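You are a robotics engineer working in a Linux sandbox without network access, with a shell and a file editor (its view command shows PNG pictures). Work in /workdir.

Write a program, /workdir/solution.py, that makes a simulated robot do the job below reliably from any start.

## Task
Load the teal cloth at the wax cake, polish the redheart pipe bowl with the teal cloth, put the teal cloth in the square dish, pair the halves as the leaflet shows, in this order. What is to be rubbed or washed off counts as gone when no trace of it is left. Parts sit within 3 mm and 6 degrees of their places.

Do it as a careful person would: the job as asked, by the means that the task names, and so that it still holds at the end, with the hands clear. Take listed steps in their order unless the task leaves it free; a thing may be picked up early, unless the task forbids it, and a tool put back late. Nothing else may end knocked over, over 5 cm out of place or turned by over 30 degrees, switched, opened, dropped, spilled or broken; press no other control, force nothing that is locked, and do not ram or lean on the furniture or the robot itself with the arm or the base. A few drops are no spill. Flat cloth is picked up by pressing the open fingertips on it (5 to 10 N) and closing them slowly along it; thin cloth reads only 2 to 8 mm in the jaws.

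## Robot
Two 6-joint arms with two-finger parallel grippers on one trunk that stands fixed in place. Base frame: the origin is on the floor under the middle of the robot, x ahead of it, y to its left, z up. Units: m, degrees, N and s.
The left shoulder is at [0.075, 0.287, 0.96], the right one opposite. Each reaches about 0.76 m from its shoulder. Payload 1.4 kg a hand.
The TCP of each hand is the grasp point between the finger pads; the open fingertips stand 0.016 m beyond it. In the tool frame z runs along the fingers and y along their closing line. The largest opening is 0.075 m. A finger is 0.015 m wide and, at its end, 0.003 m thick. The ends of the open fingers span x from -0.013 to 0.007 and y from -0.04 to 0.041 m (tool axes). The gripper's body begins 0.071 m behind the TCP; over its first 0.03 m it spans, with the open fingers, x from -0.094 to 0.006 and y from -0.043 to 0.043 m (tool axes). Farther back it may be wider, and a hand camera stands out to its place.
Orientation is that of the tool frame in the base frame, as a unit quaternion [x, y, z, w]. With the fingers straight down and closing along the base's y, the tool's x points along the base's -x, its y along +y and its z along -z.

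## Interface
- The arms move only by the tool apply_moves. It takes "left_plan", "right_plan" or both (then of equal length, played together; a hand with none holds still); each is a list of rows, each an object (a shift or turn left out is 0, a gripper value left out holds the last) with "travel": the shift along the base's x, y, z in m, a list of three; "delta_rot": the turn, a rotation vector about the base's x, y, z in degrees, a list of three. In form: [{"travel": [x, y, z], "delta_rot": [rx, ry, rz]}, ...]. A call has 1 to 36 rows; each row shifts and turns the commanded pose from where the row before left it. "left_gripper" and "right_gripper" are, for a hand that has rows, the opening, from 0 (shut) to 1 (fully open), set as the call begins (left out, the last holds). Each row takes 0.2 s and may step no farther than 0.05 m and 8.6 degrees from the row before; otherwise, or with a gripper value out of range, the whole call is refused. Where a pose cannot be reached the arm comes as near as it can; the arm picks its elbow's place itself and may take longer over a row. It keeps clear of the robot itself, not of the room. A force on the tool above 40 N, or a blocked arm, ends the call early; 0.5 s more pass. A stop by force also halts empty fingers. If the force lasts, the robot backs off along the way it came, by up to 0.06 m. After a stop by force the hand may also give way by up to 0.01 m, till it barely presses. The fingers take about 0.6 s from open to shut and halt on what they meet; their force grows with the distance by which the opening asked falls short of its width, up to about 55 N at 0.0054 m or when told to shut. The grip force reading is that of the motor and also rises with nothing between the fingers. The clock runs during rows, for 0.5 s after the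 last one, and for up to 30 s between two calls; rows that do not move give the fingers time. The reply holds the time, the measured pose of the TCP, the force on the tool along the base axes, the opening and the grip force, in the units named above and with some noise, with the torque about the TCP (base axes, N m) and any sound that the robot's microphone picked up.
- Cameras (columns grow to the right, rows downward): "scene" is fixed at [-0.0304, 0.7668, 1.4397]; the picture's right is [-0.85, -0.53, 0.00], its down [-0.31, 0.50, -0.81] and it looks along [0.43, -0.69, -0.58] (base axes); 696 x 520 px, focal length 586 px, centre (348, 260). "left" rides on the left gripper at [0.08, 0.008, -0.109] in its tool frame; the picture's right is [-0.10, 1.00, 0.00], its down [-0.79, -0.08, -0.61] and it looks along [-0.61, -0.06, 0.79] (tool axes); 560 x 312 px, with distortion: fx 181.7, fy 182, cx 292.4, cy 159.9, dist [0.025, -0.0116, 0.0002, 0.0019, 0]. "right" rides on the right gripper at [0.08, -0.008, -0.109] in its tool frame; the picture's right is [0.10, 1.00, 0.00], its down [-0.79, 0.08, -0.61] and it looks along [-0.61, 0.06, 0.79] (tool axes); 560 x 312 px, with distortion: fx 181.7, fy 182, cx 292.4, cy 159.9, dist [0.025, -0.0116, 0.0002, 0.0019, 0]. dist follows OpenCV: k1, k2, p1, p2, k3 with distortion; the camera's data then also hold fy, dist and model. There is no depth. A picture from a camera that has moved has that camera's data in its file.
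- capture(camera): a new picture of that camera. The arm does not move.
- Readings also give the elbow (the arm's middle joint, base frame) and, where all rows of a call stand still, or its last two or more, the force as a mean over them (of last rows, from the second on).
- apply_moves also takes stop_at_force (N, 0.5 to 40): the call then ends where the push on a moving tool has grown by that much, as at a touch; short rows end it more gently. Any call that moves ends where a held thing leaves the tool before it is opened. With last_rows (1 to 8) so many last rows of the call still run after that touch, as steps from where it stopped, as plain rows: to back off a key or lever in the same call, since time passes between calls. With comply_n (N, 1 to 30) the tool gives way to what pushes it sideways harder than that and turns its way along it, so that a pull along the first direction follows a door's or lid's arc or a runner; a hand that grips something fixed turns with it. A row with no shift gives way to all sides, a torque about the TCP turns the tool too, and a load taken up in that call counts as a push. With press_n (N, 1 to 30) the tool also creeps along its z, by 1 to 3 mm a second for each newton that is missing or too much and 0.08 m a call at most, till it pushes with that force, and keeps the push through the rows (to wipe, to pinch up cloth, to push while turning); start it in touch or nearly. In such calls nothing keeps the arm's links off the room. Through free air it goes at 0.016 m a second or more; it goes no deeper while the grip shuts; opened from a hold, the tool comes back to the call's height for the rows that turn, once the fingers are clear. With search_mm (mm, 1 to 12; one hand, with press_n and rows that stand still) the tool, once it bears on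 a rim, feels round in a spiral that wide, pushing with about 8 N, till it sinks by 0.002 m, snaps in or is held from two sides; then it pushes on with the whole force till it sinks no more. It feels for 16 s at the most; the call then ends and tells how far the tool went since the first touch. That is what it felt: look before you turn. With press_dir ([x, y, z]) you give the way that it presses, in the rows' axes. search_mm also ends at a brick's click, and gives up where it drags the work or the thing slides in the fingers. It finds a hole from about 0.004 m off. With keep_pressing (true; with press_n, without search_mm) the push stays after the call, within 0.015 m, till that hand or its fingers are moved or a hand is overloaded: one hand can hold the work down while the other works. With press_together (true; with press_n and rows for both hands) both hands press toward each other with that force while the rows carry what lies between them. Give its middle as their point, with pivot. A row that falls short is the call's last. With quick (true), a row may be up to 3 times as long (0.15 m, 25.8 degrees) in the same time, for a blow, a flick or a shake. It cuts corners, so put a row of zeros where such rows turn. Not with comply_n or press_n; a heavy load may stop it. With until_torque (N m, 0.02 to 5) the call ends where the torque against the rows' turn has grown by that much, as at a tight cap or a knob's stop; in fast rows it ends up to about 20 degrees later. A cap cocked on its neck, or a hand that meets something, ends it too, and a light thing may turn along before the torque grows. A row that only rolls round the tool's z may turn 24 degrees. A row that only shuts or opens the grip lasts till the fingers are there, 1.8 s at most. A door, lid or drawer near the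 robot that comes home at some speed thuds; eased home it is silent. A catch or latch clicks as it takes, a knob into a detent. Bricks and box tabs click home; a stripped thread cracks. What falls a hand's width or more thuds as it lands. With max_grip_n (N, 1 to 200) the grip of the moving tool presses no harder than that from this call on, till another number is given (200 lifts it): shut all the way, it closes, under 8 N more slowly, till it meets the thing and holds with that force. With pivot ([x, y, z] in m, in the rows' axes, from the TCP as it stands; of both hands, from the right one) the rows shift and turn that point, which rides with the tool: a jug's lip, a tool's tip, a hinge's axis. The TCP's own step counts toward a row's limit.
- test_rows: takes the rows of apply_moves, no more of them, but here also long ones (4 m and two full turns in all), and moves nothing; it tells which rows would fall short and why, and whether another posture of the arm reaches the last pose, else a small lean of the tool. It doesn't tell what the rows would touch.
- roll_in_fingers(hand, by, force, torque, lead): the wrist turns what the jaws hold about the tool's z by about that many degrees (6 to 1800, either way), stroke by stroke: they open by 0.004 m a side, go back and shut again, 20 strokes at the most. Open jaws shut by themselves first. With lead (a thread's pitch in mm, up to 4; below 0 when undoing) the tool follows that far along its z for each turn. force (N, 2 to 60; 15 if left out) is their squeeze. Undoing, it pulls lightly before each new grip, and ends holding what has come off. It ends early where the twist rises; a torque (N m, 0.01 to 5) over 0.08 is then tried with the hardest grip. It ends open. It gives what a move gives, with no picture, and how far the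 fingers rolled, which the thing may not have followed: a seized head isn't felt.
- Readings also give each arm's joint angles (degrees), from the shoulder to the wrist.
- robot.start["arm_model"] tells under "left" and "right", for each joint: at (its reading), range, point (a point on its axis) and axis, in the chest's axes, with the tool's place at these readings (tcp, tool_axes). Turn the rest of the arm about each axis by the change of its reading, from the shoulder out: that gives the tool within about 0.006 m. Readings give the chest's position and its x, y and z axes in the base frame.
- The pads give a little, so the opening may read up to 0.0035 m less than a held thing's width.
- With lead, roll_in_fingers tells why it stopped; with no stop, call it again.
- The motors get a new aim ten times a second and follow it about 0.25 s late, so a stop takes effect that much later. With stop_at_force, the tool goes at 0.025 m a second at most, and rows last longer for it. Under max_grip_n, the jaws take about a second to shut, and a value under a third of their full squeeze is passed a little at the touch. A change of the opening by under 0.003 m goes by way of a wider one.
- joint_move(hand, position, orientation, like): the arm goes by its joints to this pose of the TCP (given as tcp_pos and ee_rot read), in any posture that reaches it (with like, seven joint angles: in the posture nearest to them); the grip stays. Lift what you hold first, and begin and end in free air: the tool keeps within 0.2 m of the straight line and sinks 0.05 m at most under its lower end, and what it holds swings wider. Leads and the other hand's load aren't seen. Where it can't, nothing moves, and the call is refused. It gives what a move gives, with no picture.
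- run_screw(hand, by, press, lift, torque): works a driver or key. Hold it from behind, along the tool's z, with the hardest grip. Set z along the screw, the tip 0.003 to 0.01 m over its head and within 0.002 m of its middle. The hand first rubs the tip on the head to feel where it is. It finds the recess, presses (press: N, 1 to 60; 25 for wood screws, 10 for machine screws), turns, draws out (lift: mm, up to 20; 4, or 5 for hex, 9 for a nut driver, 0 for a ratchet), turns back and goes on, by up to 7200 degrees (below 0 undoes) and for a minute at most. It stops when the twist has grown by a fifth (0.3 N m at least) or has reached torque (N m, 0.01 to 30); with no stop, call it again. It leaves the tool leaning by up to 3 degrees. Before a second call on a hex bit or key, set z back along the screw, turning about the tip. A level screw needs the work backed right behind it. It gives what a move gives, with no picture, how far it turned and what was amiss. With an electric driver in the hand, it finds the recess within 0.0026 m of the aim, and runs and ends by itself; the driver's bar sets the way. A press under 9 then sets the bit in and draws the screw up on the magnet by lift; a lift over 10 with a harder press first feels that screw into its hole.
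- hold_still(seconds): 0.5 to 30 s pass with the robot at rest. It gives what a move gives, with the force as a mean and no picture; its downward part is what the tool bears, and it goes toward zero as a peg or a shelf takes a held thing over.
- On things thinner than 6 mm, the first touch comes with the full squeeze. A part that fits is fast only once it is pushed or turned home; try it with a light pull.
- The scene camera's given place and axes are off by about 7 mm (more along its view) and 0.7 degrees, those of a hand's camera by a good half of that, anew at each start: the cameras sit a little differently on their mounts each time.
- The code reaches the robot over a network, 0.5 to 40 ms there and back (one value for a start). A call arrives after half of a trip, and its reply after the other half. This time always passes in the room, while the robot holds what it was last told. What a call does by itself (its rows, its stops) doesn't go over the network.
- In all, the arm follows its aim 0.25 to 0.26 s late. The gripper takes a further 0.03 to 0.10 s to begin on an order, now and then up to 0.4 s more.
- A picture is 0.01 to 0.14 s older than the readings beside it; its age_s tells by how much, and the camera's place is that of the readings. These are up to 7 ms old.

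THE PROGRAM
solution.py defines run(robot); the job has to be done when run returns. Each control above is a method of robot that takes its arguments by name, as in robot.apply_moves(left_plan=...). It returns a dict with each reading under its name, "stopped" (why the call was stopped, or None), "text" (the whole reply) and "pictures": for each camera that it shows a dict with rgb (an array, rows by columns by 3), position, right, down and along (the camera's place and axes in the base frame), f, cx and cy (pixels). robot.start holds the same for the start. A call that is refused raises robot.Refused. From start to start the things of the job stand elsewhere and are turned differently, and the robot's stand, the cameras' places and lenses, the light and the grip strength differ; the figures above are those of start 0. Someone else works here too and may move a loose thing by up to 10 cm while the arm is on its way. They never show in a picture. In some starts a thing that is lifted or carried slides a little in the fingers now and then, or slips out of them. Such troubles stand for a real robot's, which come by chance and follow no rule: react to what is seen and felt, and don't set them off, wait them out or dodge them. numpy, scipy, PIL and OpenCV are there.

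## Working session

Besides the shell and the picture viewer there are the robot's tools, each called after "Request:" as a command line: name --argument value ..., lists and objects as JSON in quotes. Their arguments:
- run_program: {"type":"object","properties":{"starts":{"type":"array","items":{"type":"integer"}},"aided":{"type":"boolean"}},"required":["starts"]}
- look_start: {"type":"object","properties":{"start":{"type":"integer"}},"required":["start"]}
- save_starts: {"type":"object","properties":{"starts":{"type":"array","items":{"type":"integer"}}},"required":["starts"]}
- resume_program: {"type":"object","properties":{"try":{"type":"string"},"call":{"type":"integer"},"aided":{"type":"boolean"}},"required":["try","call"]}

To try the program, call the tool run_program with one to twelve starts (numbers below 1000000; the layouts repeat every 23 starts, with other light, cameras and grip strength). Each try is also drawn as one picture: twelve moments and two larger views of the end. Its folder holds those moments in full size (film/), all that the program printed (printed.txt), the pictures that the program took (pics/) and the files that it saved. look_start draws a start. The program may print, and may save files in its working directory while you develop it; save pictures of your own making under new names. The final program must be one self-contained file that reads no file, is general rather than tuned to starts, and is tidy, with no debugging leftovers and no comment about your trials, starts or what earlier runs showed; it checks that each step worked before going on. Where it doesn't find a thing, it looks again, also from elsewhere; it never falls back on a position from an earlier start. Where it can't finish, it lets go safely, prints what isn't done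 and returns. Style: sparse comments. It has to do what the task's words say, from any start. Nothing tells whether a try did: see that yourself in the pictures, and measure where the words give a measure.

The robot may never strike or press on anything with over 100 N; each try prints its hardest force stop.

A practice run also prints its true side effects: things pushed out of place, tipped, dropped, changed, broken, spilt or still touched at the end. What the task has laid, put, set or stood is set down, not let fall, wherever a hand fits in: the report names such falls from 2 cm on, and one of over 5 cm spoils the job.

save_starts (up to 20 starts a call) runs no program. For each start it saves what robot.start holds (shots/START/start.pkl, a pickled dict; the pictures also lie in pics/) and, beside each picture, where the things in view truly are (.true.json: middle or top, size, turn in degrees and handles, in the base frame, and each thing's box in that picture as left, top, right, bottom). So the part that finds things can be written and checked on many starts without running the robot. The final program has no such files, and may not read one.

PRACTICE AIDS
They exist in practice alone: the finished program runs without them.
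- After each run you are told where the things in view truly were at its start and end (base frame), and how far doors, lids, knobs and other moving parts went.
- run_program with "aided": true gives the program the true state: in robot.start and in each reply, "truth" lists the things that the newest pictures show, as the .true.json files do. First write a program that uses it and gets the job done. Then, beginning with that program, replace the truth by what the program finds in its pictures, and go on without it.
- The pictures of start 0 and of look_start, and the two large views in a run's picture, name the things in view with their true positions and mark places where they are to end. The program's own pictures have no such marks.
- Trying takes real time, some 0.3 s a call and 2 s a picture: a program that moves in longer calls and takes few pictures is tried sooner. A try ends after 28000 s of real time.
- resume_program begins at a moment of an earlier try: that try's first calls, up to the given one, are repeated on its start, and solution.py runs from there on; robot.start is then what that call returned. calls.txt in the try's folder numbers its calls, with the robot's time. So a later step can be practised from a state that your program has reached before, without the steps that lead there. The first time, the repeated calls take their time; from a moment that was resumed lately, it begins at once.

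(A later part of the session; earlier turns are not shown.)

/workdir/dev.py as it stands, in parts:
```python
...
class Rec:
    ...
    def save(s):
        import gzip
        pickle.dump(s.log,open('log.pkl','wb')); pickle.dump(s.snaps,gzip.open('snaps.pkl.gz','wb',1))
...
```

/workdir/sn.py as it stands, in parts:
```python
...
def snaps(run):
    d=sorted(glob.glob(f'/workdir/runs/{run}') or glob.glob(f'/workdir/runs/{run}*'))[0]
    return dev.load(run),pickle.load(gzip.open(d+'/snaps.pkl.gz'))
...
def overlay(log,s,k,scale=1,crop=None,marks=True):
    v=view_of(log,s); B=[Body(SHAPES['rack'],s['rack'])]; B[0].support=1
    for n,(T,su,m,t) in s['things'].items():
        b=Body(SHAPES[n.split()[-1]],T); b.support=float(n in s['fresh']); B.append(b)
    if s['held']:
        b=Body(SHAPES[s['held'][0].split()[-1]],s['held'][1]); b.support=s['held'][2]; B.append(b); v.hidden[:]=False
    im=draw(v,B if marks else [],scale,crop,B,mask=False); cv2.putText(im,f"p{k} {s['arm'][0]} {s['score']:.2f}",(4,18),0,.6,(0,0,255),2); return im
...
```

Request:
run_program --starts '[0,1,4,7,9,13]' --aided true

```text
start 0: the program ran to its end; ended at 291 s after 149 calls; force stops 0; side effects: none; picture: runs/017_start0/film.png
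truly, at the start (base frame, m): teal cloth middle [0.455, 0.002, 0.742], its own corners [[0.408, 0.049, 0.742], [0.417, -0.05, 0.742], [0.501, -0.044, 0.742], [0.492, 0.055, 0.742]], 100% lying open; wax cake middle [0.429, -0.115, 0.755], turned 23.0 degrees; redheart pipe bowl middle [0.343, -0.306, 0.757], turned -136.0 degrees; square dish top [0.27, -0.134, 0.744], turned -99.0 degrees; boxwood pipe bowl middle [0.445, 0.311, 0.757], turned -57.0 degrees; boxwood pipe stem middle [0.55, -0.263, 0.745], turned -21.0 degrees; purpleheart pipe bowl middle [0.504, 0.418, 0.757], turned 29.0 degrees; purpleheart pipe stem middle [0.598, -0.115, 0.745], turned -29.0 degrees; holly pipe bowl middle [0.591, 0.424, 0.757], turned 133.0 degrees; holly pipe stem middle [0.523, -0.109, 0.745], turned 5.0 degrees; ebony pipe bowl middle [0.407, 0.244, 0.757], turned 2.0 degrees; ebony pipe stem middle [0.632, -0.183, 0.745], turned 20.0 degrees; redheart pipe stem middle [0.519, -0.185, 0.745], turned 17.0 degrees; square dish middle [0.27, -0.134, 0.748], turned -99.0 degrees
truly, at the end (base frame, m): teal cloth middle [0.278, -0.136, 0.755], its own corners [[0.263, -0.181, 0.746], [0.307, -0.177, 0.747], [0.311, -0.093, 0.746], [0.287, -0.102, 0.746]], 56% lying open; wax cake middle [0.429, -0.115, 0.755], turned 23.0 degrees; redheart pipe bowl middle [0.342, 0.091, 0.757], turned -75.0 degrees; square dish top [0.27, -0.134, 0.744], turned -99.0 degrees; boxwood pipe bowl middle [0.445, 0.311, 0.757], turned -57.0 degrees; boxwood pipe stem middle [0.55, -0.263, 0.745], turned -21.0 degrees; purpleheart pipe bowl middle [0.504, 0.418, 0.757], turned 29.0 degrees; purpleheart pipe stem middle [0.598, -0.115, 0.745], turned -29.0 degrees; holly pipe bowl middle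 [0.591, 0.424, 0.757], turned 133.0 degrees; holly pipe stem middle [0.523, -0.109, 0.745], turned 5.0 degrees; ebony pipe bowl middle [0.407, 0.244, 0.757], turned 2.0 degrees; ebony pipe stem middle [0.632, -0.183, 0.745], turned 20.0 degrees; redheart pipe stem middle [0.519, -0.185, 0.745], turned 17.0 degrees; small drill bush middle [0.425, 0.489, 0.758], turned -90.0 degrees; small drill bush middle [0.425, 0.531, 0.758], turned -90.0 degrees; small drill bush middle [0.465, 0.489, 0.758], turned -90.0 degrees

start 1: the program ran to its end; ended at 518 s after 359 calls; force stops 0; side effects: none; picture: runs/017_start1/film.png
truly, at the start (base frame, m): teal cloth middle [0.505, -0.048, 0.742], its own corners [[0.458, -0.001, 0.742], [0.467, -0.1, 0.742], [0.551, -0.095, 0.742], [0.542, 0.005, 0.742]], 100% lying open; wax cake middle [0.38, -0.147, 0.755], turned -173.0 degrees; redheart pipe bowl middle [0.45, -0.378, 0.757], turned -100.0 degrees; square dish top [0.303, -0.307, 0.744], turned -101.0 degrees; boxwood pipe bowl middle [0.548, 0.155, 0.757], turned -52.0 degrees; boxwood pipe stem middle [0.559, -0.312, 0.745], turned -27.0 degrees; purpleheart pipe bowl middle [0.487, 0.338, 0.757], turned 170.0 degrees; purpleheart pipe stem middle [0.675, -0.145, 0.745], turned 10.0 degrees; holly pipe bowl middle [0.624, 0.266, 0.757], turned 96.0 degrees; holly pipe stem middle [0.461, -0.135, 0.745], turned 30.0 degrees; ebony pipe bowl middle [0.466, 0.138, 0.757], turned 35.0 degrees; ebony pipe stem middle [0.667, -0.25, 0.745], turned 9.0 degrees; redheart pipe stem middle [0.54, -0.171, 0.745], turned -43.0 degrees; square dish middle [0.303, -0.307, 0.748], turned -101.0 degrees; small drill bush middle [0.475, 0.439, 0.758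], turned -90.0 degrees; small drill bush middle [0.475, 0.481, 0.758], turned -90.0 degrees
truly, at the end (base frame, m): teal cloth middle [0.505, -0.048, 0.742], its own corners [[0.458, -0.001, 0.742], [0.467, -0.1, 0.742], [0.551, -0.095, 0.742], [0.542, 0.005, 0.742]], 100% lying open; wax cake middle [0.38, -0.147, 0.755], turned -173.0 degrees; redheart pipe bowl middle [0.635, -0.064, 0.767], turned 0.0 degrees; square dish top [0.303, -0.307, 0.744], turned -101.0 degrees; boxwood pipe bowl middle [0.635, 0.183, 0.767], turned 0.0 degrees; boxwood pipe stem middle [0.635, 0.184, 0.783], turned -1.0 degrees; purpleheart pipe bowl middle [0.487, 0.338, 0.757], turned 170.0 degrees; purpleheart pipe stem middle [0.675, -0.145, 0.745], turned 10.0 degrees; holly pipe bowl middle [0.635, 0.059, 0.767], turned 0.0 degrees; holly pipe stem middle [0.635, 0.058, 0.783], turned 0.0 degrees; ebony pipe bowl middle [0.466, 0.138, 0.757], turned 35.0 degrees; ebony pipe stem middle [0.667, -0.25, 0.745], turned 9.0 degrees; redheart pipe stem middle [0.635, -0.064, 0.783], turned 1.0 degrees; square dish middle [0.303, -0.307, 0.748], turned -101.0 degrees; small drill bush middle [0.475, 0.439, 0.758], turned -90.0 degrees; small drill bush middle [0.475, 0.481, 0.758], turned -90.0 degrees

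start 4: the program ran to its end; ended at 472 s after 263 calls; force stops 1, the hardest at 40 N; side effects: none; picture: runs/017_start4/film.png
truly, at the start (base frame, m): teal cloth middle [0.455, -0.048, 0.742], its own corners [[0.408, -0.001, 0.742], [0.417, -0.1, 0.742], [0.501, -0.094, 0.742], [0.492, 0.005, 0.742]], 100% lying open; wax cake middle [0.371, -0.106, 0.755], turned 14.0 degrees; redheart pipe bowl middle [0.523, -0.348, 0.757], turned -25.0 degrees; square dish top [0.255, -0.246, 0.744], turned -116.0 degrees; boxwood pipe bowl middle [0.481, 0.207, 0.757], turned -63.0 degrees; boxwood pipe stem middle [0.372, -0.263, 0.745], turned -8.0 degrees; purpleheart pipe bowl middle [0.387, 0.242, 0.757], turned 116.0 degrees; purpleheart pipe stem middle [0.591, -0.184, 0.745], turned -14.0 degrees; holly pipe bowl middle [0.552, 0.375, 0.757], turned -75.0 degrees; holly pipe stem middle [0.472, -0.133, 0.745], turned 28.0 degrees; ebony pipe bowl middle [0.389, 0.155, 0.757], turned 73.0 degrees; ebony pipe stem middle [0.609, -0.259, 0.745], turned -19.0 degrees; redheart pipe stem middle [0.466, -0.24, 0.745], turned 25.0 degrees; square dish middle [0.255, -0.246, 0.748], turned -116.0 degrees
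truly, at the end (base frame, m): teal cloth middle [0.455, -0.048, 0.742], its own corners [[0.408, -0.001, 0.742], [0.417, -0.1, 0.742], [0.501, -0.094, 0.742], [0.492, 0.005, 0.742]], 100% lying open; wax cake middle [0.371, -0.106, 0.755], turned 14.0 degrees; redheart pipe bowl middle [0.585, -0.064, 0.767], turned 0.0 degrees; square dish top [0.257, -0.246, 0.744], turned -116.0 degrees; boxwood pipe bowl middle [0.585, 0.184, 0.767], turned 0.0 degrees; boxwood pipe stem middle [0.585, 0.184, 0.783], turned 0.0 degrees; purpleheart pipe bowl middle [0.387, 0.242, 0.757], turned 116.0 degrees; purpleheart pipe stem middle [0.591, -0.184, 0.745], turned -14.0 degrees; holly pipe bowl middle [0.552, 0.375, 0.757], turned -75.0 degrees; holly pipe stem middle [0.46, 0.085, 0.745], turned 0.0 degrees; ebony pipe bowl middle [0.389, 0.155, 0.757], turned 73.0 degrees; ebony pipe stem middle [0.609, -0.259, 0.745], turned -19.0 degrees; redheart pipe stem middle [0.585, -0.064, 0.783], turned 0.0 degrees; square dish middle [0.257, -0.246, 0.748], turned -116.0 degrees; small drill bush middle [0.425, 0.439, 0.758], turned -90.0 degrees; small drill bush middle [0.425, 0.481, 0.758], turned -90.0 degrees

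start 7: the program ran to its end; ended at 453 s after 288 calls; force stops 0; side effects: none; picture: runs/017_start7/film.png
truly, at the start (base frame, m): teal cloth middle [0.455, 0.002, 0.742], its own corners [[0.408, 0.049, 0.742], [0.417, -0.05, 0.742], [0.501, -0.044, 0.742], [0.492, 0.055, 0.742]], 100% lying open; wax cake middle [0.392, -0.11, 0.755], turned 136.0 degrees; redheart pipe bowl middle [0.619, -0.311, 0.757], turned -37.0 degrees; square dish top [0.234, -0.27, 0.744], turned 100.0 degrees; boxwood pipe bowl middle [0.481, 0.249, 0.757], turned 122.0 degrees; boxwood pipe stem middle [0.493, -0.262, 0.745], turned -15.0 degrees; purpleheart pipe bowl middle [0.307, 0.356, 0.757], turned 49.0 degrees; purpleheart pipe stem middle [0.592, -0.138, 0.745], turned 1.0 degrees; holly pipe bowl middle [0.4, 0.366, 0.757], turned -34.0 degrees; holly pipe stem middle [0.514, -0.074, 0.745], turned -6.0 degrees; ebony pipe bowl middle [0.368, 0.255, 0.757], turned 74.0 degrees; ebony pipe stem middle [0.629, -0.219, 0.745], turned 11.0 degrees; redheart pipe stem middle [0.506, -0.167, 0.745], turned -39.0 degrees; square dish middle [0.234, -0.27, 0.748], turned 100.0 degrees; small drill bush middle [0.425, 0.489, 0.758], turned -90.0 degrees
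truly, at the end (base frame, m): teal cloth middle [0.455, 0.002, 0.742], its own corners [[0.408, 0.049, 0.742], [0.417, -0.05, 0.742], [0.501, -0.044, 0.742], [0.492, 0.055, 0.742]], 100% lying open; wax cake middle [0.392, -0.11, 0.755], turned 136.0 degrees; redheart pipe bowl middle [0.718, -0.326, 0.757], turned -38.0 degrees; square dish top [0.234, -0.27, 0.744], turned 100.0 degrees; boxwood pipe bowl middle [0.586, 0.234, 0.767], turned 0.0 degrees; boxwood pipe stem middle [0.586, 0.234, 0.784], turned 0.0 degrees; purpleheart pipe bowl middle [0.307, 0.356, 0.757], turned 49.0 degrees; purpleheart pipe stem middle [0.592, -0.138, 0.745], turned 1.0 degrees; holly pipe bowl middle [0.4, 0.366, 0.757], turned -34.0 degrees; holly pipe stem middle [0.581, 0.108, 0.761], turned -1.0 degrees; ebony pipe bowl middle [0.368, 0.255, 0.757], turned 74.0 degrees; ebony pipe stem middle [0.629, -0.219, 0.745], turned 11.0 degrees; redheart pipe stem middle [0.575, -0.014, 0.758], turned -2.0 degrees; square dish middle [0.234, -0.27, 0.748], turned 100.0 degrees; small drill bush middle [0.425, 0.489, 0.758], turned -90.0 degrees; small drill bush middle [0.465, 0.489, 0.758], turned -90.0 degrees

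start 9: the program ran to its end; ended at 551 s after 371 calls; force stops 0; side effects: none; picture: runs/017_start9/film.png
truly, at the start (base frame, m): teal cloth middle [0.455, -0.098, 0.742], its own corners [[0.408, -0.051, 0.742], [0.417, -0.15, 0.742], [0.501, -0.144, 0.742], [0.492, -0.045, 0.742]], 100% lying open; wax cake middle [0.342, -0.136, 0.755], turned -85.0 degrees; redheart pipe bowl middle [0.576, -0.353, 0.757], turned 48.0 degrees; square dish top [0.251, -0.319, 0.744], turned 98.0 degrees; boxwood pipe bowl middle [0.525, 0.236, 0.757], turned -11.0 degrees; boxwood pipe stem middle [0.427, -0.253, 0.745], turned 11.0 degrees; purpleheart pipe bowl middle [0.334, 0.202, 0.757], turned -172.0 degrees; purpleheart pipe stem middle [0.604, -0.197, 0.745], turned 18.0 degrees; holly pipe bowl middle [0.701, 0.33, 0.757], turned -48.0 degrees; holly pipe stem middle [0.53, -0.188, 0.745], turned 19.0 degrees; ebony pipe bowl middle [0.493, 0.058, 0.757], turned -43.0 degrees; ebony pipe stem middle [0.681, -0.255, 0.745], turned -7.0 degrees; redheart pipe stem middle [0.515, -0.291, 0.745], turned 6.0 degrees; small drill bush middle [0.425, 0.431, 0.758], turned -90.0 degrees; small drill bush middle [0.425, 0.389, 0.758], turned -90.0 degrees; small drill bush middle [0.465, 0.431, 0.758], turned -90.0 degrees
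truly, at the end (base frame, m): teal cloth middle [0.455, -0.098, 0.742], its own corners [[0.408, -0.051, 0.742], [0.417, -0.15, 0.742], [0.501, -0.144, 0.742], [0.492, -0.045, 0.742]], 100% lying open; wax cake middle [0.342, -0.136, 0.755], turned -85.0 degrees; redheart pipe bowl middle [0.585, -0.114, 0.767], turned 0.0 degrees; square dish top [0.251, -0.319, 0.744], turned 98.0 degrees; boxwood pipe bowl middle [0.585, 0.133, 0.767], turned 0.0 degrees; boxwood pipe stem middle [0.585, 0.134, 0.784], turned 1.0 degrees; purpleheart pipe bowl middle [0.334, 0.202, 0.757], turned -172.0 degrees; purpleheart pipe stem middle [0.604, -0.197, 0.745], turned 18.0 degrees; holly pipe bowl middle [0.585, 0.01, 0.767], turned 1.0 degrees; holly pipe stem middle [0.594, 0.012, 0.786], turned -1.0 degrees; ebony pipe bowl middle [0.493, 0.058, 0.757], turned -43.0 degrees; ebony pipe stem middle [0.681, -0.255, 0.745], turned -7.0 degrees; redheart pipe stem middle [0.585, -0.114, 0.784], turned 0.0 degrees; square dish middle [0.251, -0.319, 0.748], turned 98.0 degrees; small drill bush middle [0.425, 0.389, 0.758], turned -90.0 degrees; small drill bush middle [0.425, 0.431, 0.758], turned -90.0 degrees

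start 13: the program ran to its end; ended at 495 s after 289 calls; force stops 0; side effects: none; picture: runs/017_start13/film.png
truly, at the start (base frame, m): teal cloth middle [0.455, -0.048, 0.742], its own corners [[0.408, -0.001, 0.742], [0.417, -0.1, 0.742], [0.501, -0.094, 0.742], [0.492, 0.005, 0.742]], 100% lying open; wax cake middle [0.354, -0.043, 0.755], turned 26.0 degrees; redheart pipe bowl middle [0.491, -0.326, 0.757], turned 156.0 degrees; square dish top [0.244, -0.274, 0.744], turned -99.0 degrees; boxwood pipe bowl middle [0.494, 0.119, 0.757], turned -110.0 degrees; boxwood pipe stem middle [0.316, -0.164, 0.745], turned 7.0 degrees; purpleheart pipe bowl middle [0.402, 0.238, 0.757], turned 139.0 degrees; purpleheart pipe stem middle [0.626, -0.179, 0.745], turned -20.0 degrees; holly pipe bowl middle [0.536, 0.324, 0.757], turned -25.0 degrees; holly pipe stem middle [0.501, -0.127, 0.745], turned -23.0 degrees; ebony pipe bowl middle [0.388, 0.103, 0.757], turned -71.0 degrees; ebony pipe stem middle [0.616, -0.254, 0.745], turned -12.0 degrees; redheart pipe stem middle [0.489, -0.23, 0.745], turned -35.0 degrees; square dish middle [0.244, -0.274, 0.748], turned -99.0 degrees; small drill bush middle [0.425, 0.439, 0.758], turned -90.0 degrees; small drill bush middle [0.425, 0.481, 0.758], turned -90.0 degrees
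truly, at the end (base frame, m): teal cloth middle [0.455, -0.048, 0.742], its own corners [[0.408, -0.001, 0.742], [0.417, -0.1, 0.742], [0.501, -0.094, 0.742], [0.492, 0.005, 0.742]], 100% lying open; wax cake middle [0.354, -0.043, 0.755], turned 26.0 degrees; redheart pipe bowl middle [0.584, -0.064, 0.767], turned 0.0 degrees; square dish top [0.244, -0.274, 0.744], turned -99.0 degrees; boxwood pipe bowl middle [0.585, 0.184, 0.767], turned -1.0 degrees; boxwood pipe stem middle [0.586, 0.184, 0.783], turned 0.0 degrees; purpleheart pipe bowl middle [0.402, 0.238, 0.757], turned 139.0 degrees; purpleheart pipe stem middle [0.626, -0.179, 0.745], turned -20.0 degrees; holly pipe bowl middle [0.585, 0.059, 0.767], turned 0.0 degrees; holly pipe stem middle [0.586, 0.059, 0.784], turned 0.0 degrees; ebony pipe bowl middle [0.388, 0.103, 0.757], turned -71.0 degrees; ebony pipe stem middle [0.616, -0.254, 0.745], turned -12.0 degrees; redheart pipe stem middle [0.585, -0.062, 0.783], turned 0.0 degrees; square dish middle [0.244, -0.274, 0.748], turned -99.0 degrees; small drill bush middle [0.425, 0.439, 0.758], turned -90.0 degrees; small drill bush middle [0.425, 0.481, 0.758], turned -90.0 degrees
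```

```bash
cd /workdir; for s in 0 1 4 7 9 13; do ls -l --time-style=full-iso runs/017_start$s/log.pkl | cut -c35-; done; grep -v -e survey -e reach runs/017_start0/trace.txt | cut -c1-160
```

```text
26-12-23 10:47:13.325621385 +0000 runs/017_start0/log.pkl
026-12-23 10:42:58.493612071 +0000 runs/017_start1/log.pkl
026-12-23 10:42:20.625610687 +0000 runs/017_start4/log.pkl
026-12-23 10:41:44.473609365 +0000 runs/017_start7/log.pkl
026-12-23 10:43:41.001613624 +0000 runs/017_start9/log.pkl
026-12-23 10:42:36.241611258 +0000 runs/017_start13/log.pkl
2 p0 t3 rack [592.9 99.9 740.0] [np.float64(0.95)]
33 p14 t57 LEG redheart bowl right True 10.00 tilt 4.00 gap 52.00 [350.0 80.0] -75.00
46 p17 t74 shut 25.60
47 p18 t74 in hand [-0.8 -0.0 -1.0 0.4 0.3 0.2]
52 p20 t85 down [-0.8 0.0 4.3 -0.3 0.4 0.3] 4.11 0.75
54 p21 t87 down [1.3 0.4 1.7 0.0 0.1 0.3] 1.61 0.79
56 p22 t90 down [1.2 1.0 0.8 0.3 0.0 0.4] 0.74 0.76
68 p25 t116 pinch 4.50 tilt 7.00 [0.0 0.2 9.9] [-1.8 -1.0 0.1 -0.2 0.3 -0.6]
76 p27 t133 scrub [22.7 3.0 3.4] 1.50 0.00 [-6.2 -0.4 7.2] 4.10
77 p27 t135 scrub [-25.1 2.2 4.1] 1.50 -0.21 [2.9 -0.3 -0.4] 4.10
78 p27 t136 scrub [17.3 1.5 3.1] 1.14 -0.37 [-4.8 1.4 8.1] 4.10
79 p27 t138 scrub [-22.8 0.3 4.0] 0.84 -0.47 [1.0 -1.7 0.0] 4.10
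80 p27 t142 scrub [19.1 -2.5 2.6] 1.49 -0.49 [-8.9 -0.2 7.8] 4.10
81 p27 t146 scrub [-19.9 -1.1 4.2] 0.48 -0.32 [-4.7 -3.5 0.6] 4.10
99 p31 t175 shut 25.60
100 p32 t175 red 0 [43.3 47.5 50.8 54.5 58.8]
106 p33 t190 scrub [12.0 7.8 2.6] 1.50 0.00 [6.7 5.0 -0.1] 4.10
107 p33 t192 scrub [-5.7 2.2 2.5] 1.50 -0.55 [-4.9 -10.2 7.5] 4.10
108 p33 t193 scrub [10.2 1.5 2.5] 1.24 -0.71 [6.5 5.8 1.5] 4.10
109 p33 t195 scrub [-6.6 -0.8 2.4] 2.06 -0.81 [-3.3 -9.5 6.6] 4.10
110 p33 t199 scrub [8.3 -4.7 2.5] 1.22 -0.75 [6.9 6.0 1.4] 4.10
111 p33 t202 scrub [-7.2 -2.8 1.6] 2.50 -0.42 [-5.6 -12.4 7.8] 4.10
112 p33 t206 scrub [10.5 -1.9 2.5] 1.43 -0.23 [7.1 5.6 1.1] 4.10
113 p33 t208 rubbed 206.96
114 p34 t208 red 1 [53.2 57.2 61.5 65.2 70.6]
116 p34 t213 scrub [12.6 4.4 2.4] 1.50 0.00 [6.5 6.6 0.9] 4.10
117 p34 t215 scrub [-6.9 -0.0 2.1] 1.50 -0.30 [-5.9 -10.6 6.7] 4.10
118 p34 t217 scrub [10.6 1.8 2.2] 1.16 -0.30 [6.3 4.5 1.6] 4.10
119 p34 t218 scrub [-7.2 -0.3 2.2] 1.91 -0.43 [-5.7 -10.2 7.1] 4.10
120 p34 t222 scrub [10.1 -1.1 2.4] 1.08 -0.40 [6.5 5.5 0.8] 4.10
121 p34 t226 scrub [-7.9 -3.2 1.4] 2.27 -0.32 [-6.5 -9.9 7.2] 4.10
122 p34 t230 scrub [9.5 2.5 2.3] 1.07 -0.10 [5.5 5.3 0.3] 4.10
123 p34 t232 rubbed 225.75
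124 p35 t232 red 2 [90.5 97.2 101.0 104.3 108.9]
126 p35 t236 scrub [18.9 5.9 -0.3] 1.50 0.00 [5.0 3.3 -1.0] 4.10
127 p35 t238 scrub [13.7 6.8 -0.4] 1.50 -0.42 [-3.7 -13.8 7.8] 4.70
128 p35 t240 scrub [14.8 5.0 -0.4] 0.35 -0.89 [8.2 5.4 -0.4] 4.10
129 p35 t242 scrub [12.2 4.1 -0.5] 4.58 -1.24 [-2.4 -17.0 6.5] 4.70
130 p35 t246 scrub [13.6 -2.8 -0.6] 0.00 -1.53 [7.8 4.5 0.5] 4.10
131 p35 t250 scrub [-16.8 -5.6 3.8] 7.46 -1.33 [-5.7 -14.6 6.6] 4.30
132 p35 t254 scrub [5.5 -6.4 2.0] 0.00 -0.94 [6.4 6.3 0.9] 4.10
133 p35 t256 rubbed 190.06
136 p36 t263 red [88.7 97.0 100.6 103.8 108.4]
148 p39 t287 cloth in dish [4.9 -17.1 3.0]
```

```bash
cd /workdir
python3 sn.py 017_start0 "[-32,-34,-35,-36,-38,-39]" 3 1; for s in 4 7; do echo == $s; grep -v -e survey -e reach -e over -e shut -e "in hand" runs/017_start$s/trace.txt | cut -c1-170; done
```

```text
== 4
2 p0 t3 rack [588.7 48.7 740.0] [np.float64(0.94)]
33 p14 t61 LEG redheart bowl right True 11.78 tilt 45.00 gap 52.00 [587.9 -75.0] -0.35
52 p21 t95 slid [2.4 -0.4 -3.5 -0.1 0.5 -0.7] 0.92 0.88
52 p22 t95 dipped [-13.2 -0.3 5.3 0.6 7.4 0.3] [-4.5 -1.9 5.6]
54 p23 t100 sunk [-4.4 0.1 -0.1 -0.4 0.8 0.8] [6.2 2.9 1.0]
57 p24 t105 DONE redheart bowl [-2.0 0.4 0.5 -1.0 0.3 0.3] 0.79 TRUE [0.0, -124.0, 27.0] 0.0 0
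57 p24 t105 LEG boxwood bowl left True 11.78 tilt 45.00 gap 52.00 [589.4 172.6] -0.35
79 p31 t146 slid [2.5 0.3 -0.9 0.2 5.2 0.2] 0.87 0.70
79 p32 t146 dipped [-8.5 0.3 3.5 -0.1 11.6 -0.1] [-5.9 0.2 4.4]
81 p33 t151 sunk [-1.6 0.4 0.1 0.3 0.1 -0.2] [4.9 -1.0 0.1]
84 p34 t156 DONE boxwood bowl [-2.1 -0.2 0.7 0.1 0.9 -0.1] 0.86 TRUE [0.0, 124.0, 27.0] 0.0 0
84 p34 t156 LEG holly bowl left True 11.84 tilt 33.00 gap 52.00 [588.7 48.8] -0.35
86 p35 t161 TROUBLE the holly bowl is not where it was
86 p35 t161 seeking holly bowl [555.4 359.9 754.2]
88 p36 t167 LEG holly bowl left True 15.42 tilt 27.00 gap 52.00 [588.7 48.8] -0.35
90 p37 t173 TROUBLE the holly bowl is not where it was
90 p37 t173 LEG redheart stem right True 10.00 tilt 38.00 gap 52.00 [587.9 -74.9] -0.43
112 p44 t211 slid [0.9 -0.0 -0.8 -0.0 -1.2 0.0] 0.84 0.80
117 p47 t217 down [-1.9 -1.0 0.9 0.4 -1.0 -0.3] 0.44 [-3.9 -1.7 3.5]
119 p48 t220 slid [-0.7 -0.2 0.8 -0.2 0.3 0.0] 0.59 [-15.8 -6.4 0.4]
122 p49 t224 DONE redheart stem [-2.3 0.1 1.5 -0.0 -7.8 0.1] 0.75 TRUE [0.0, -124.0, 43.0] 0.0 0
122 p49 t224 LEG boxwood stem right False 20.00 tilt 4.00 gap 52.00 [330.0 0.0] -45.00
135 p55 t252 down [0.3 0.6 5.7 -0.1 0.1 0.0] 5.69 0.88
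137 p56 t255 down [1.0 0.4 -0.8 -0.3 0.0 0.0] -0.85 0.96
140 p57 t260 LEG boxwood stem left True 10.00 tilt 33.00 gap 52.00 [589.4 172.7] -0.43
154 p61 t290 slid [2.6 0.1 -3.5 0.0 1.9 0.2] 0.86 0.91
158 p64 t296 down [-4.2 0.8 2.4 0.2 0.9 -0.5] 2.04 [-6.2 0.2 4.8]
160 p65 t299 slid [-4.0 0.5 2.4 -0.1 1.4 0.0] 1.80 [-17.5 2.8 3.8]
163 p66 t304 DONE boxwood stem [-2.0 0.6 2.8 -0.2 0.0 0.2] 0.90 TRUE [0.0, 124.0, 43.0] 0.0 0
163 p66 t304 LEG holly stem right True 12.44 tilt 52.00 gap 52.00 [588.6 48.9] -0.43
177 p69 t328 TROUBLE the fingers did not get round the holly stem
179 p69 t332 LEG holly stem right True 16.37 tilt 54.00 gap 52.00 [588.6 48.9] -0.43
206 p79 t378 slid [1.8 -0.0 -3.1 -0.2 0.8 0.2] 0.88 0.86
206 p80 t378 down [-1.0 2.9 8.5 1.5 -1.8 -0.3] 7.47 [-5.7 -4.0 3.5]
208 p81 t381 slid [-0.2 2.1 6.3 0.8 -2.3 0.4] 5.23 [-9.3 -4.5 7.0]
224 p87 t401 down [-5.3 2.5 4.1 1.6 -0.5 -0.3] 3.48 [-4.4 -3.0 1.7]
226 p88 t404 slid [1.2 -2.3 -16.7 -0.6 -0.3 0.2] -16.98 [2.9 3.9 2.6]
234 p90 t415 slid [0.3 -0.4 -1.7 -0.2 -3.2 -0.6] 0.72 0.78
242 p94 t425 down [-1.1 1.2 5.8 0.1 -5.9 -0.4] 3.39 [-1.0 -1.4 4.5]
244 p94 t429 slid [0.5 0.4 2.1 0.4 -0.1 0.4] 0.66 0.73
244 p95 t429 slid [6.3 3.8 2.2 0.0 -6.8 -0.4] -0.54 [-1.3 2.8 6.6]
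247 p96 t436 TROUBLE the right arm was stopped: stopped in row 3 (right hand): the force on the tool passed its limit at 40 N (the readings are from after the stop); the 
250 p96 t442 slid [-1.6 -0.1 2.9 -0.2 -1.9 -0.3] 0.74 0.78
252 p97 t446 slid [-6.4 0.7 -1.8 0.3 2.5 -0.1] 0.78 0.89
252 p98 t446 down [8.1 1.2 12.9 0.1 2.2 0.1] 12.00 0.89
254 p99 t450 down [10.7 5.8 7.2 1.5 1.2 0.1] 6.34 0.85
256 p100 t454 down [14.7 9.3 7.8 2.6 0.4 0.1] 6.99 0.84
== 7
2 p0 t3 rack [590.7 122.3 740.0] [np.float64(0.93)]
33 p14 t59 LEG redheart bowl right True 11.78 tilt 45.00 gap 52.00 [591.5 -1.5] 0.37
35 p15 t64 TROUBLE the redheart bowl has moved
35 p15 t64 LEG redheart bowl right True 11.78 tilt 45.00 gap 52.00 [591.5 -1.5] 0.37
37 p16 t68 TROUBLE the redheart bowl has moved
37 p16 t68 LEG boxwood bowl left False 22.74 tilt 4.00 gap 52.00 [440.0 140.0] -105.00
51 p22 t97 down [0.2 -0.8 4.8 -0.1 0.1 0.0] 4.70 0.89
53 p23 t100 down [0.5 -1.2 0.9 -0.1 0.1 0.0] 0.80 0.91
56 p24 t104 LEG boxwood bowl left True 12.73 tilt 33.00 gap 52.00 [589.9 246.1] 0.37
77 p32 t149 slid [4.5 -0.1 -6.4 0.0 0.8 -0.3] 0.87 0.83
77 p33 t149 dipped [-16.7 0.1 8.6 -0.5 8.7 0.6] [-6.5 0.5 5.6]
93 p38 t167 slid [-2.3 -0.1 2.4 0.0 0.2 -0.1] 0.71 0.84
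93 p39 t167 dipped [-7.1 0.1 6.1 -0.4 7.2 0.3] [-8.3 0.7 8.4]
101 p41 t175 slid [2.1 0.1 -1.5 0.1 1.0 0.1] 0.76 0.89
104 p42 t178 slid [1.8 0.1 0.8 -0.1 3.6 0.1] 0.89 0.87
109 p44 t185 slid [-2.9 -0.4 -4.2 0.0 0.9 0.2] 0.92 0.93
109 p45 t185 dipped [-9.8 -0.1 6.8 -0.2 8.6 0.1] [-3.9 -0.9 5.9]
111 p45 t188 slid [0.3 0.1 2.3 -0.1 0.3 -0.2] 0.93 0.93
123 p49 t200 slid [1.5 0.2 0.7 -0.1 0.6 -0.1] 0.82 0.91
125 p50 t204 slid [-4.0 -0.1 -0.9 0.2 -1.8 0.0] 0.91 0.95
125 p51 t204 dipped [-6.6 -0.2 5.8 0.3 5.6 0.5] [-4.8 1.3 6.9]
127 p51 t207 slid [3.1 -0.1 1.0 -0.2 -1.4 -0.4] 0.95 0.87
130 p52 t210 slid [1.2 0.1 2.6 -0.2 -0.3 0.1] 0.87 0.84
139 p55 t219 slid [2.3 0.0 -1.8 -0.0 1.4 0.1] 0.79 0.88
141 p56 t224 slid [-5.9 -0.2 -3.6 0.3 -0.6 0.2] 0.88 0.96
141 p57 t224 dipped [-7.9 -0.1 6.6 0.4 5.8 0.3] [-6.4 1.4 5.1]
144 p58 t228 DONE boxwood bowl [-1.3 -0.0 1.0 -0.1 0.6 -0.0] 0.87 TRUE [1.0, 124.0, 27.0] 0.0 0
144 p58 t228 LEG holly bowl left True 12.17 tilt 51.00 gap 52.00 [590.7 122.3] 0.37
147 p59 t234 TROUBLE the holly bowl is not where it was
147 p59 t234 seeking holly bowl [404.0 375.8 754.3]
149 p60 t239 LEG holly bowl left True 12.17 tilt 51.00 gap 52.00 [590.7 122.3] 0.37
151 p61 t243 TROUBLE the holly bowl is not where it was
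151 p61 t243 LEG redheart stem right True 17.77 tilt 38.00 gap 52.00 [591.5 -1.4] 0.34
167 p67 t275 down [-1.6 5.5 4.2 0.6 0.3 0.0] 3.97 0.83
169 p68 t278 down [-1.3 8.7 -0.6 1.1 -0.0 0.2] -0.90 0.90
172 p69 t283 LEG redheart stem right True 10.14 tilt 50.00 gap 52.00 [591.5 -1.4] 0.34
199 p79 t324 down [-4.6 1.0 0.9 1.4 0.9 0.1] 0.23 [-0.4 0.5 3.2]
201 p80 t327 slid [1.5 -0.9 -3.3 -0.2 0.8 0.2] -3.65 [-13.2 -9.3 0.8]
204 p81 t331 DONE redheart stem [0.0 0.0 0.0 0.0 0.0 0.0] 0.00 TRUE [-10.0, -124.0, 18.0] -2.0 7
204 p81 t331 LEG boxwood stem right False 20.00 tilt 4.00 gap 52.00 [330.0 0.0] -45.00
219 p87 t359 down [-1.1 -2.2 3.9 -0.7 0.1 0.3] 3.74 0.92
221 p88 t361 down [-1.1 -2.8 2.1 -0.6 0.1 0.4] 1.93 0.96
223 p89 t363 down [-2.0 -2.6 2.7 -0.7 0.1 0.4] 2.51 0.96
228 p91 t370 LEG boxwood stem left True 10.00 tilt 33.00 gap 52.00 [589.9 246.2] 0.34
250 p99 t404 down [-4.1 -0.6 0.9 -0.2 1.5 0.3] 0.28 [-13.8 1.6 1.7]
252 p100 t406 slid [1.0 -0.3 0.8 0.1 0.5 -0.3] 0.55 [-0.1 -1.5 6.0]
255 p101 t410 DONE boxwood stem [-1.5 -0.1 2.9 -0.1 1.0 -0.6] 0.80 TRUE [1.0, 124.0, 44.0] 0.0 0
255 p101 t410 LEG holly stem left True 12.69 tilt 45.00 gap 38.00 [590.7 122.4] 0.34
282 p112 t444 down [-1.2 -0.5 -1.8 -0.3 0.5 -0.2] -2.12 [-9.8 3.3 1.1]
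284 p113 t446 slid [-0.4 1.0 -3.7 0.6 1.0 -0.4] -4.19 [-14.4 5.4 1.3]
287 p114 t450 DONE holly stem [0.0 0.0 0.0 0.0 0.0 0.0] 0.00 TRUE [-4.0, -2.0, 21.0] -1.0 16
```

View /workdir/v/a.jpg

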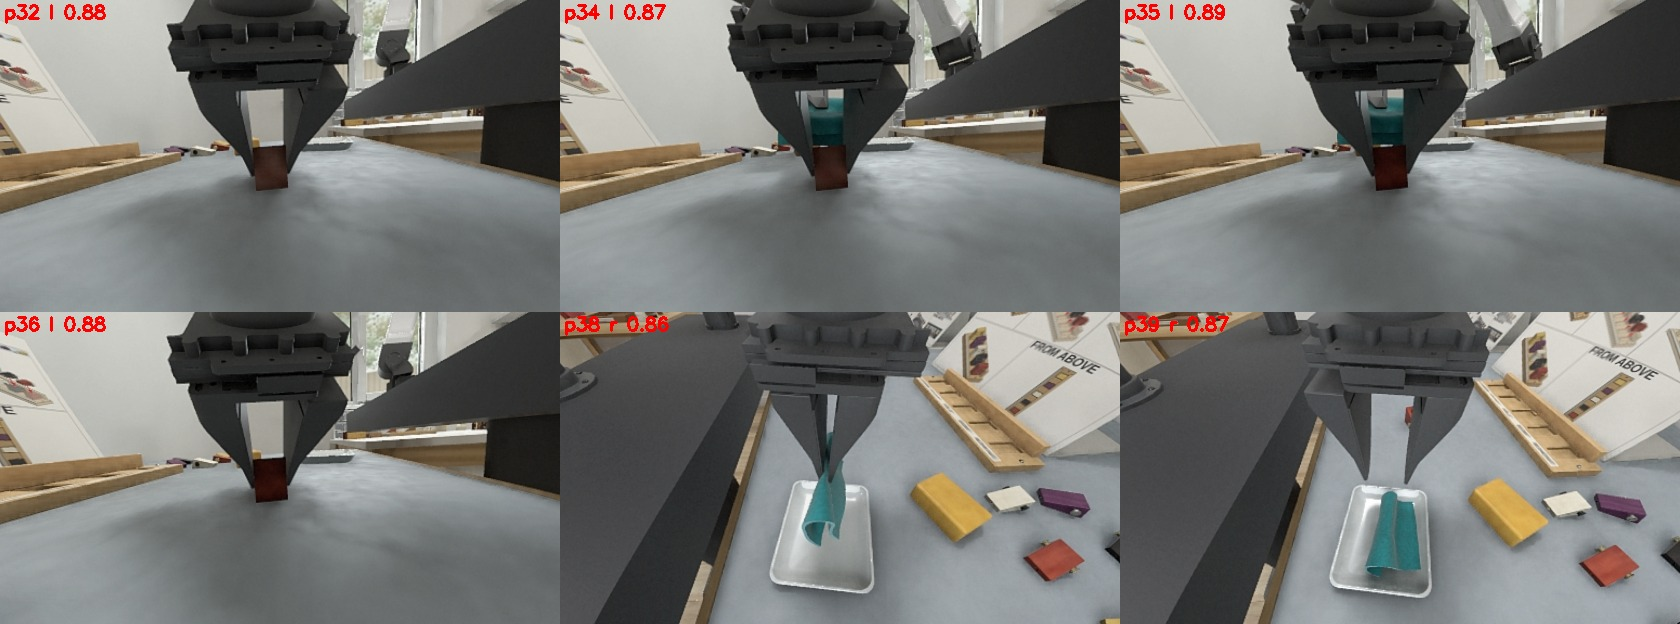

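```bash
cd /workdir && cat > snm.py <<'E'
"""snm.py cols scale crop RUN:pics ... : overlays from several runs"""
from sn import *
a=sys.argv; ims=[]
for spec in a[4:]:
    run,pics=spec.split(':'); log,S=snaps(run)
    ims+=[overlay(log,S[abs(k)-1],abs(k),float(a[2]),eval(a[3]),k>0) for k in eval(pics+',')]
save(ims,int(a[1]))
E
python3 snm.py 3 1 None 017_start4:35,36,37 017_start7:15,16,59,60,61,-61; for s in 1 9 13; do echo == $s; grep -v -e survey -e reach -e over -e shut -e "in hand" -e " down " runs/017_start$s/trace.txt | cut -c1-140; done
```

```text
== 1
2 p0 t3 rack [644.6 76.9 740.0] [np.float64(0.92)]
33 p14 t61 LEG redheart bowl right True 14.84 tilt 38.00 gap 52.00 [644.8 -47.0] 0.07
52 p20 t88 slid [2.4 -0.2 -1.4 -0.1 3.2 -0.3] 0.90 0.89
55 p21 t91 slid [1.4 -0.1 -1.5 -0.1 2.0 -0.1] 0.89 0.73
61 p23 t95 slid [-1.8 0.2 1.9 0.2 -2.5 0.0] 0.87 0.87
63 p24 t99 slid [-3.4 -0.5 -4.8 -0.5 -4.6 -0.5] 0.87 0.86
63 p25 t99 dipped [-5.2 0.2 7.5 -0.8 0.4 0.1] [-13.8 -7.2 3.8]
65 p25 t101 slid [4.8 -0.1 -4.1 -0.0 2.6 -0.2] 0.86 0.92
79 p31 t114 dipped [-12.3 0.6 9.1 -0.1 7.9 0.4] [-16.7 -6.7 6.4]
95 p37 t128 dipped [-12.2 0.5 8.6 0.3 7.4 0.4] [-16.6 -6.5 6.0]
111 p43 t142 dipped [-11.5 0.3 9.5 0.5 7.6 0.5] [-13.8 -5.4 4.3]
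127 p49 t157 dipped [-12.0 0.3 8.3 0.3 7.4 0.2] [-1.5 1.3 7.0]
130 p50 t160 DONE redheart bowl [-3.3 0.5 2.2 -0.6 1.0 0.0] 0.74 TRUE [0.0, -124.0, 27.0] 0.0 0
130 p50 t160 LEG boxwood bowl left True 11.78 tilt 45.00 gap 52.00 [644.5 200.6] 0.07
158 p59 t204 slid [2.0 0.1 -2.4 0.2 3.0 -0.2] 0.83 0.75
158 p60 t204 dipped [-12.9 0.5 2.9 0.4 10.1 0.7] [-9.2 3.4 3.5]
160 p60 t208 slid [3.6 0.7 -3.0 0.5 -1.0 0.1] 0.75 0.71
160 p61 t208 sunk [-4.3 1.4 0.2 0.4 -2.0 -0.2] [9.3 -1.6 -1.0]
163 p62 t213 DONE boxwood bowl [0.0 0.0 0.0 0.0 0.0 0.0] 0.00 TRUE [0.0, 123.0, 27.0] 0.0 0
163 p62 t213 LEG holly bowl left False 26.13 tilt 27.00 gap 66.90 [380.0 30.0] 15.00
189 p72 t252 LEG holly bowl left True 13.64 tilt 54.00 gap 52.00 [644.6 76.8] 0.07
211 p81 t290 dipped [-8.6 0.6 3.8 -0.3 6.8 0.6] [-6.8 2.7 5.3]
213 p82 t295 sunk [2.3 -0.3 1.5 -0.0 -0.4 0.4] [9.1 -4.8 -2.9]
216 p83 t299 DONE holly bowl [0.0 0.0 0.0 0.0 0.0 0.0] 0.00 TRUE [0.0, -1.0, 27.0] 0.0 0
216 p83 t299 LEG redheart stem right True 10.06 tilt 52.00 gap 52.00 [644.8 -47.4] 0.26
242 p93 t337 slid [0.3 0.7 1.0 -0.3 0.6 0.1] 0.66 [-13.3 -4.7 2.9]
245 p94 t341 DONE redheart stem [1.3 0.6 0.4 -0.1 0.2 0.2] 0.80 TRUE [0.0, -124.0, 43.0] 1.0 0
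245 p94 t341 LEG boxwood stem right False 20.00 tilt 4.00 gap 52.00 [380.0 30.0] 30.00
266 p102 t370 LEG boxwood stem left True 10.00 tilt 45.00 gap 52.00 [644.5 200.2] 0.26
278 p105 t395 TROUBLE the grip on the boxwood stem is not square
280 p105 t399 LEG boxwood stem left True 10.00 tilt 45.00 gap 52.00 [644.5 200.2] 0.26
301 p114 t429 slid [-0.1 0.1 0.6 -0.1 0.8 -0.2] 0.25 [-18.3 3.2 1.7]
304 p115 t433 DONE boxwood stem [-2.7 -0.0 1.9 -1.4 0.3 -1.4] 0.69 TRUE [0.0, 124.0, 43.0] -1.0 0
304 p115 t433 LEG holly stem right False 20.05 tilt 4.00 gap 52.00 [380.0 30.0] 30.00
326 p124 t465 LEG holly stem left True 10.05 tilt 52.00 gap 52.00 [644.6 76.4] 0.26
355 p133 t509 slid [-2.0 -0.9 1.3 0.1 0.8 0.1] 0.95 [-18.7 7.4 2.6]
358 p134 t513 DONE holly stem [-2.2 -0.2 2.3 0.6 -1.8 -0.3] 0.48 TRUE [0.0, -2.0, 43.0] 0.0 0
== 9
2 p0 t3 rack [568.2 20.1 740.0] [np.float64(0.9)]
33 p14 t61 LEG redheart bowl right True 11.78 tilt 42.00 gap 52.00 [569.0 -103.7] 0.38
49 p21 t93 dipped [-4.8 0.6 5.1 1.1 6.5 -0.2] [-7.2 -3.7 3.9]
51 p21 t98 slid [3.3 -0.3 -5.8 -0.4 3.7 -0.4] 0.83 0.75
51 p22 t98 sunk [-8.6 0.1 3.1 -0.5 3.5 0.9] [7.7 2.4 0.8]
67 p28 t118 dipped [-9.9 0.5 6.5 0.1 7.1 0.4] [-12.9 -5.1 6.5]
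69 p28 t120 slid [-0.6 -0.0 -0.8 -0.1 0.2 -0.3] 0.83 0.88
83 p34 t137 dipped [-10.0 0.4 7.7 -0.1 7.4 0.3] [-14.0 -5.3 7.2]
99 p39 t156 slid [2.7 -0.2 0.3 0.3 2.9 -0.3] 0.83 0.86
99 p40 t156 dipped [-11.6 0.1 3.6 0.1 9.6 0.3] [-3.9 -0.9 8.0]
101 p41 t162 sunk [-8.3 0.4 1.3 -1.0 1.3 0.6] [3.2 1.5 3.0]
104 p42 t166 DONE redheart bowl [-1.9 0.8 0.7 -0.5 -0.3 -0.6] 0.70 TRUE [0.0, -124.0, 27.0] 0.0 0
104 p42 t166 LEG boxwood bowl left True 11.78 tilt 42.00 gap 52.00 [567.4 143.9] 0.38
124 p50 t205 dipped [-4.3 0.2 3.1 -0.7 6.4 0.7] [-6.2 2.0 3.4]
126 p51 t210 sunk [2.1 -0.3 0.2 0.2 -0.5 0.2] [9.1 -2.6 -2.5]
129 p52 t216 DONE boxwood bowl [-0.6 -0.2 0.4 -0.4 2.0 0.0] 0.78 TRUE [0.0, 123.0, 27.0] 0.0 0
129 p52 t216 LEG holly bowl left False 24.69 tilt 54.00 gap 66.90 [390.0 20.0] -105.00
131 p53 t220 TROUBLE the holly bowl is not where it was
131 p53 t220 seeking holly bowl [685.7 341.6 754.6]
133 p54 t224 LEG holly bowl left False 24.69 tilt 54.00 gap 66.90 [390.0 20.0] -105.00
155 p62 t261 LEG holly bowl left True 12.69 tilt 45.00 gap 52.00 [568.2 20.1] 0.38
173 p69 t299 dipped [-4.8 -0.1 2.5 -0.8 6.7 0.8] [-10.8 7.4 2.1]
175 p70 t304 sunk [3.6 0.1 0.6 0.0 -0.9 0.4] [10.6 -6.5 -2.8]
178 p71 t309 DONE holly bowl [-0.3 0.6 -0.2 -0.2 -0.3 -0.4] 0.94 TRUE [0.0, 0.0, 27.0] 1.0 0
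178 p71 t309 LEG redheart stem right True 10.00 tilt 38.00 gap 52.00 [569.1 -104.0] 0.50
212 p83 t363 slid [0.6 0.0 1.1 -0.1 0.6 0.2] 0.84 [-16.7 -4.1 0.3]
215 p84 t368 DONE redheart stem [1.5 0.1 -0.1 -0.1 -0.2 0.1] 0.92 TRUE [0.0, -124.0, 44.0] 0.0 0
215 p84 t368 LEG boxwood stem right False 20.00 tilt 4.00 gap 52.00 [330.0 20.0] -45.00
234 p92 t402 LEG boxwood stem left True 10.00 tilt 38.00 gap 52.00 [567.5 143.6] 0.50
253 p98 t435 slid [0.4 -0.3 -3.1 -0.1 -3.8 -0.3] 0.77 0.77
266 p103 t446 slid [3.7 0.6 -3.2 0.5 5.5 0.6] 0.73 0.91
266 p104 t446 slid [-4.5 -1.4 12.2 -0.4 4.8 -1.2] 10.16 [-16.0 3.4 3.4]
275 p107 t453 slid [-1.9 -0.4 1.8 -0.3 -0.9 -0.4] 0.56 0.64
275 p108 t453 slid [-2.0 0.2 2.1 0.3 0.3 0.6] 1.93 [-16.0 4.9 2.4]
278 p109 t457 DONE boxwood stem [-1.0 0.4 1.8 -0.8 0.1 0.5] 0.75 TRUE [0.0, 124.0, 44.0] 1.0 0
278 p109 t457 LEG holly stem right True 10.00 tilt 52.00 gap 52.00 [568.3 19.8] 0.50
313 p121 t500 slid [4.6 4.2 10.3 0.8 -1.2 0.7] 9.66 [-3.8 -1.6 5.9]
331 p128 t514 slid [6.6 1.4 10.7 0.7 -1.2 0.4] 10.03 [-14.3 -8.6 2.5]
349 p135 t528 slid [-1.8 1.4 9.1 0.3 0.2 0.5] 8.97 [-14.3 -9.3 2.8]
367 p142 t542 slid [2.7 2.3 9.9 0.2 -0.6 0.1] 9.56 [-15.2 -9.9 1.6]
370 p143 t545 DONE holly stem [0.0 0.0 0.0 0.0 0.0 0.0] 0.00 TRUE [9.0, 2.0, 46.0] -1.0 14
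== 13
2 p0 t3 rack [595.3 52.1 740.0] [np.float64(0.9)]
33 p14 t61 LEG redheart bowl right False 22.69 tilt 4.00 gap 52.00 [270.0 30.0] -120.00
55 p24 t102 LEG redheart bowl left True 11.78 tilt 51.00 gap 52.00 [595.1 -71.7] -0.06
85 p35 t156 dipped [-8.9 0.0 3.5 -0.5 7.8 0.9] [-10.7 9.7 3.9]
87 p36 t161 sunk [1.6 -0.9 -1.0 0.2 -0.3 -0.0] [5.6 -3.8 -2.4]
90 p37 t166 DONE redheart bowl [-0.1 -0.4 -0.2 0.7 -0.3 0.0] 0.65 TRUE [0.0, -125.0, 27.0] 0.0 0
90 p37 t166 LEG boxwood bowl left True 13.01 tilt 27.00 gap 52.00 [595.4 175.9] -0.06
118 p48 t215 dipped [-10.0 0.5 4.8 -0.3 7.8 0.4] [-9.7 2.6 4.9]
120 p49 t220 sunk [-1.5 -0.3 1.0 0.2 0.3 -0.1] [7.3 -2.2 -0.9]
123 p50 t225 DONE boxwood bowl [-0.8 -0.3 0.8 0.0 0.2 -0.5] 0.84 TRUE [0.0, 124.0, 27.0] -1.0 0
123 p50 t225 LEG holly bowl left True 11.78 tilt 42.00 gap 52.00 [595.2 52.1] -0.06
142 p58 t259 dipped [-4.6 -0.0 3.6 -0.6 6.5 0.5] [-6.5 3.5 2.8]
144 p59 t264 sunk [-0.2 -0.8 -0.5 0.2 0.0 0.0] [6.8 -3.2 -1.4]
147 p60 t269 DONE holly bowl [-1.0 -0.4 0.2 0.1 -0.3 -0.1] 0.94 TRUE [0.0, -1.0, 27.0] 0.0 0
147 p60 t269 LEG redheart stem right True 10.00 tilt 42.00 gap 52.00 [594.9 -71.4] -0.18
170 p69 t309 slid [1.9 1.9 0.1 0.5 0.3 0.4] -0.17 [-17.1 -8.0 2.3]
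176 p72 t317 slid [1.9 2.5 -0.1 0.2 0.6 0.4] -0.38 [-17.3 -7.0 2.4]
182 p75 t325 slid [1.8 1.4 -0.0 0.3 0.5 0.2] -0.31 [-16.5 -6.5 0.8]
185 p76 t330 DONE redheart stem [-0.1 1.8 0.7 -0.8 0.4 0.6] 0.87 TRUE [0.0, -122.0, 43.0] 0.0 0
185 p76 t330 LEG boxwood stem right False 24.41 tilt 4.00 gap 38.00 [410.0 -190.0] 0.00
217 p89 t377 LEG boxwood stem left True 10.00 tilt 48.00 gap 52.00 [595.1 176.1] -0.18
248 p101 t431 slid [6.8 -2.1 10.1 -0.5 -1.5 -0.6] 9.41 [-10.9 2.0 3.7]
257 p105 t442 slid [0.2 -0.0 0.2 -0.1 0.6 -0.4] -0.04 [-12.4 3.3 1.3]
260 p106 t446 DONE boxwood stem [-1.6 0.2 1.3 0.3 0.1 -0.0] 0.83 TRUE [1.0, 124.0, 43.0] 0.0 0
260 p106 t446 LEG holly stem left True 14.50 tilt 42.00 gap 52.00 [595.0 52.3] -0.18
285 p116 t485 slid [0.9 -0.5 0.6 -0.1 0.3 -0.2] 0.49 [-13.9 5.8 1.5]
288 p117 t489 DONE holly stem [-0.6 -0.4 1.4 0.7 -0.4 -0.2] 0.57 TRUE [1.0, -1.0, 44.0] 0.0 0
```

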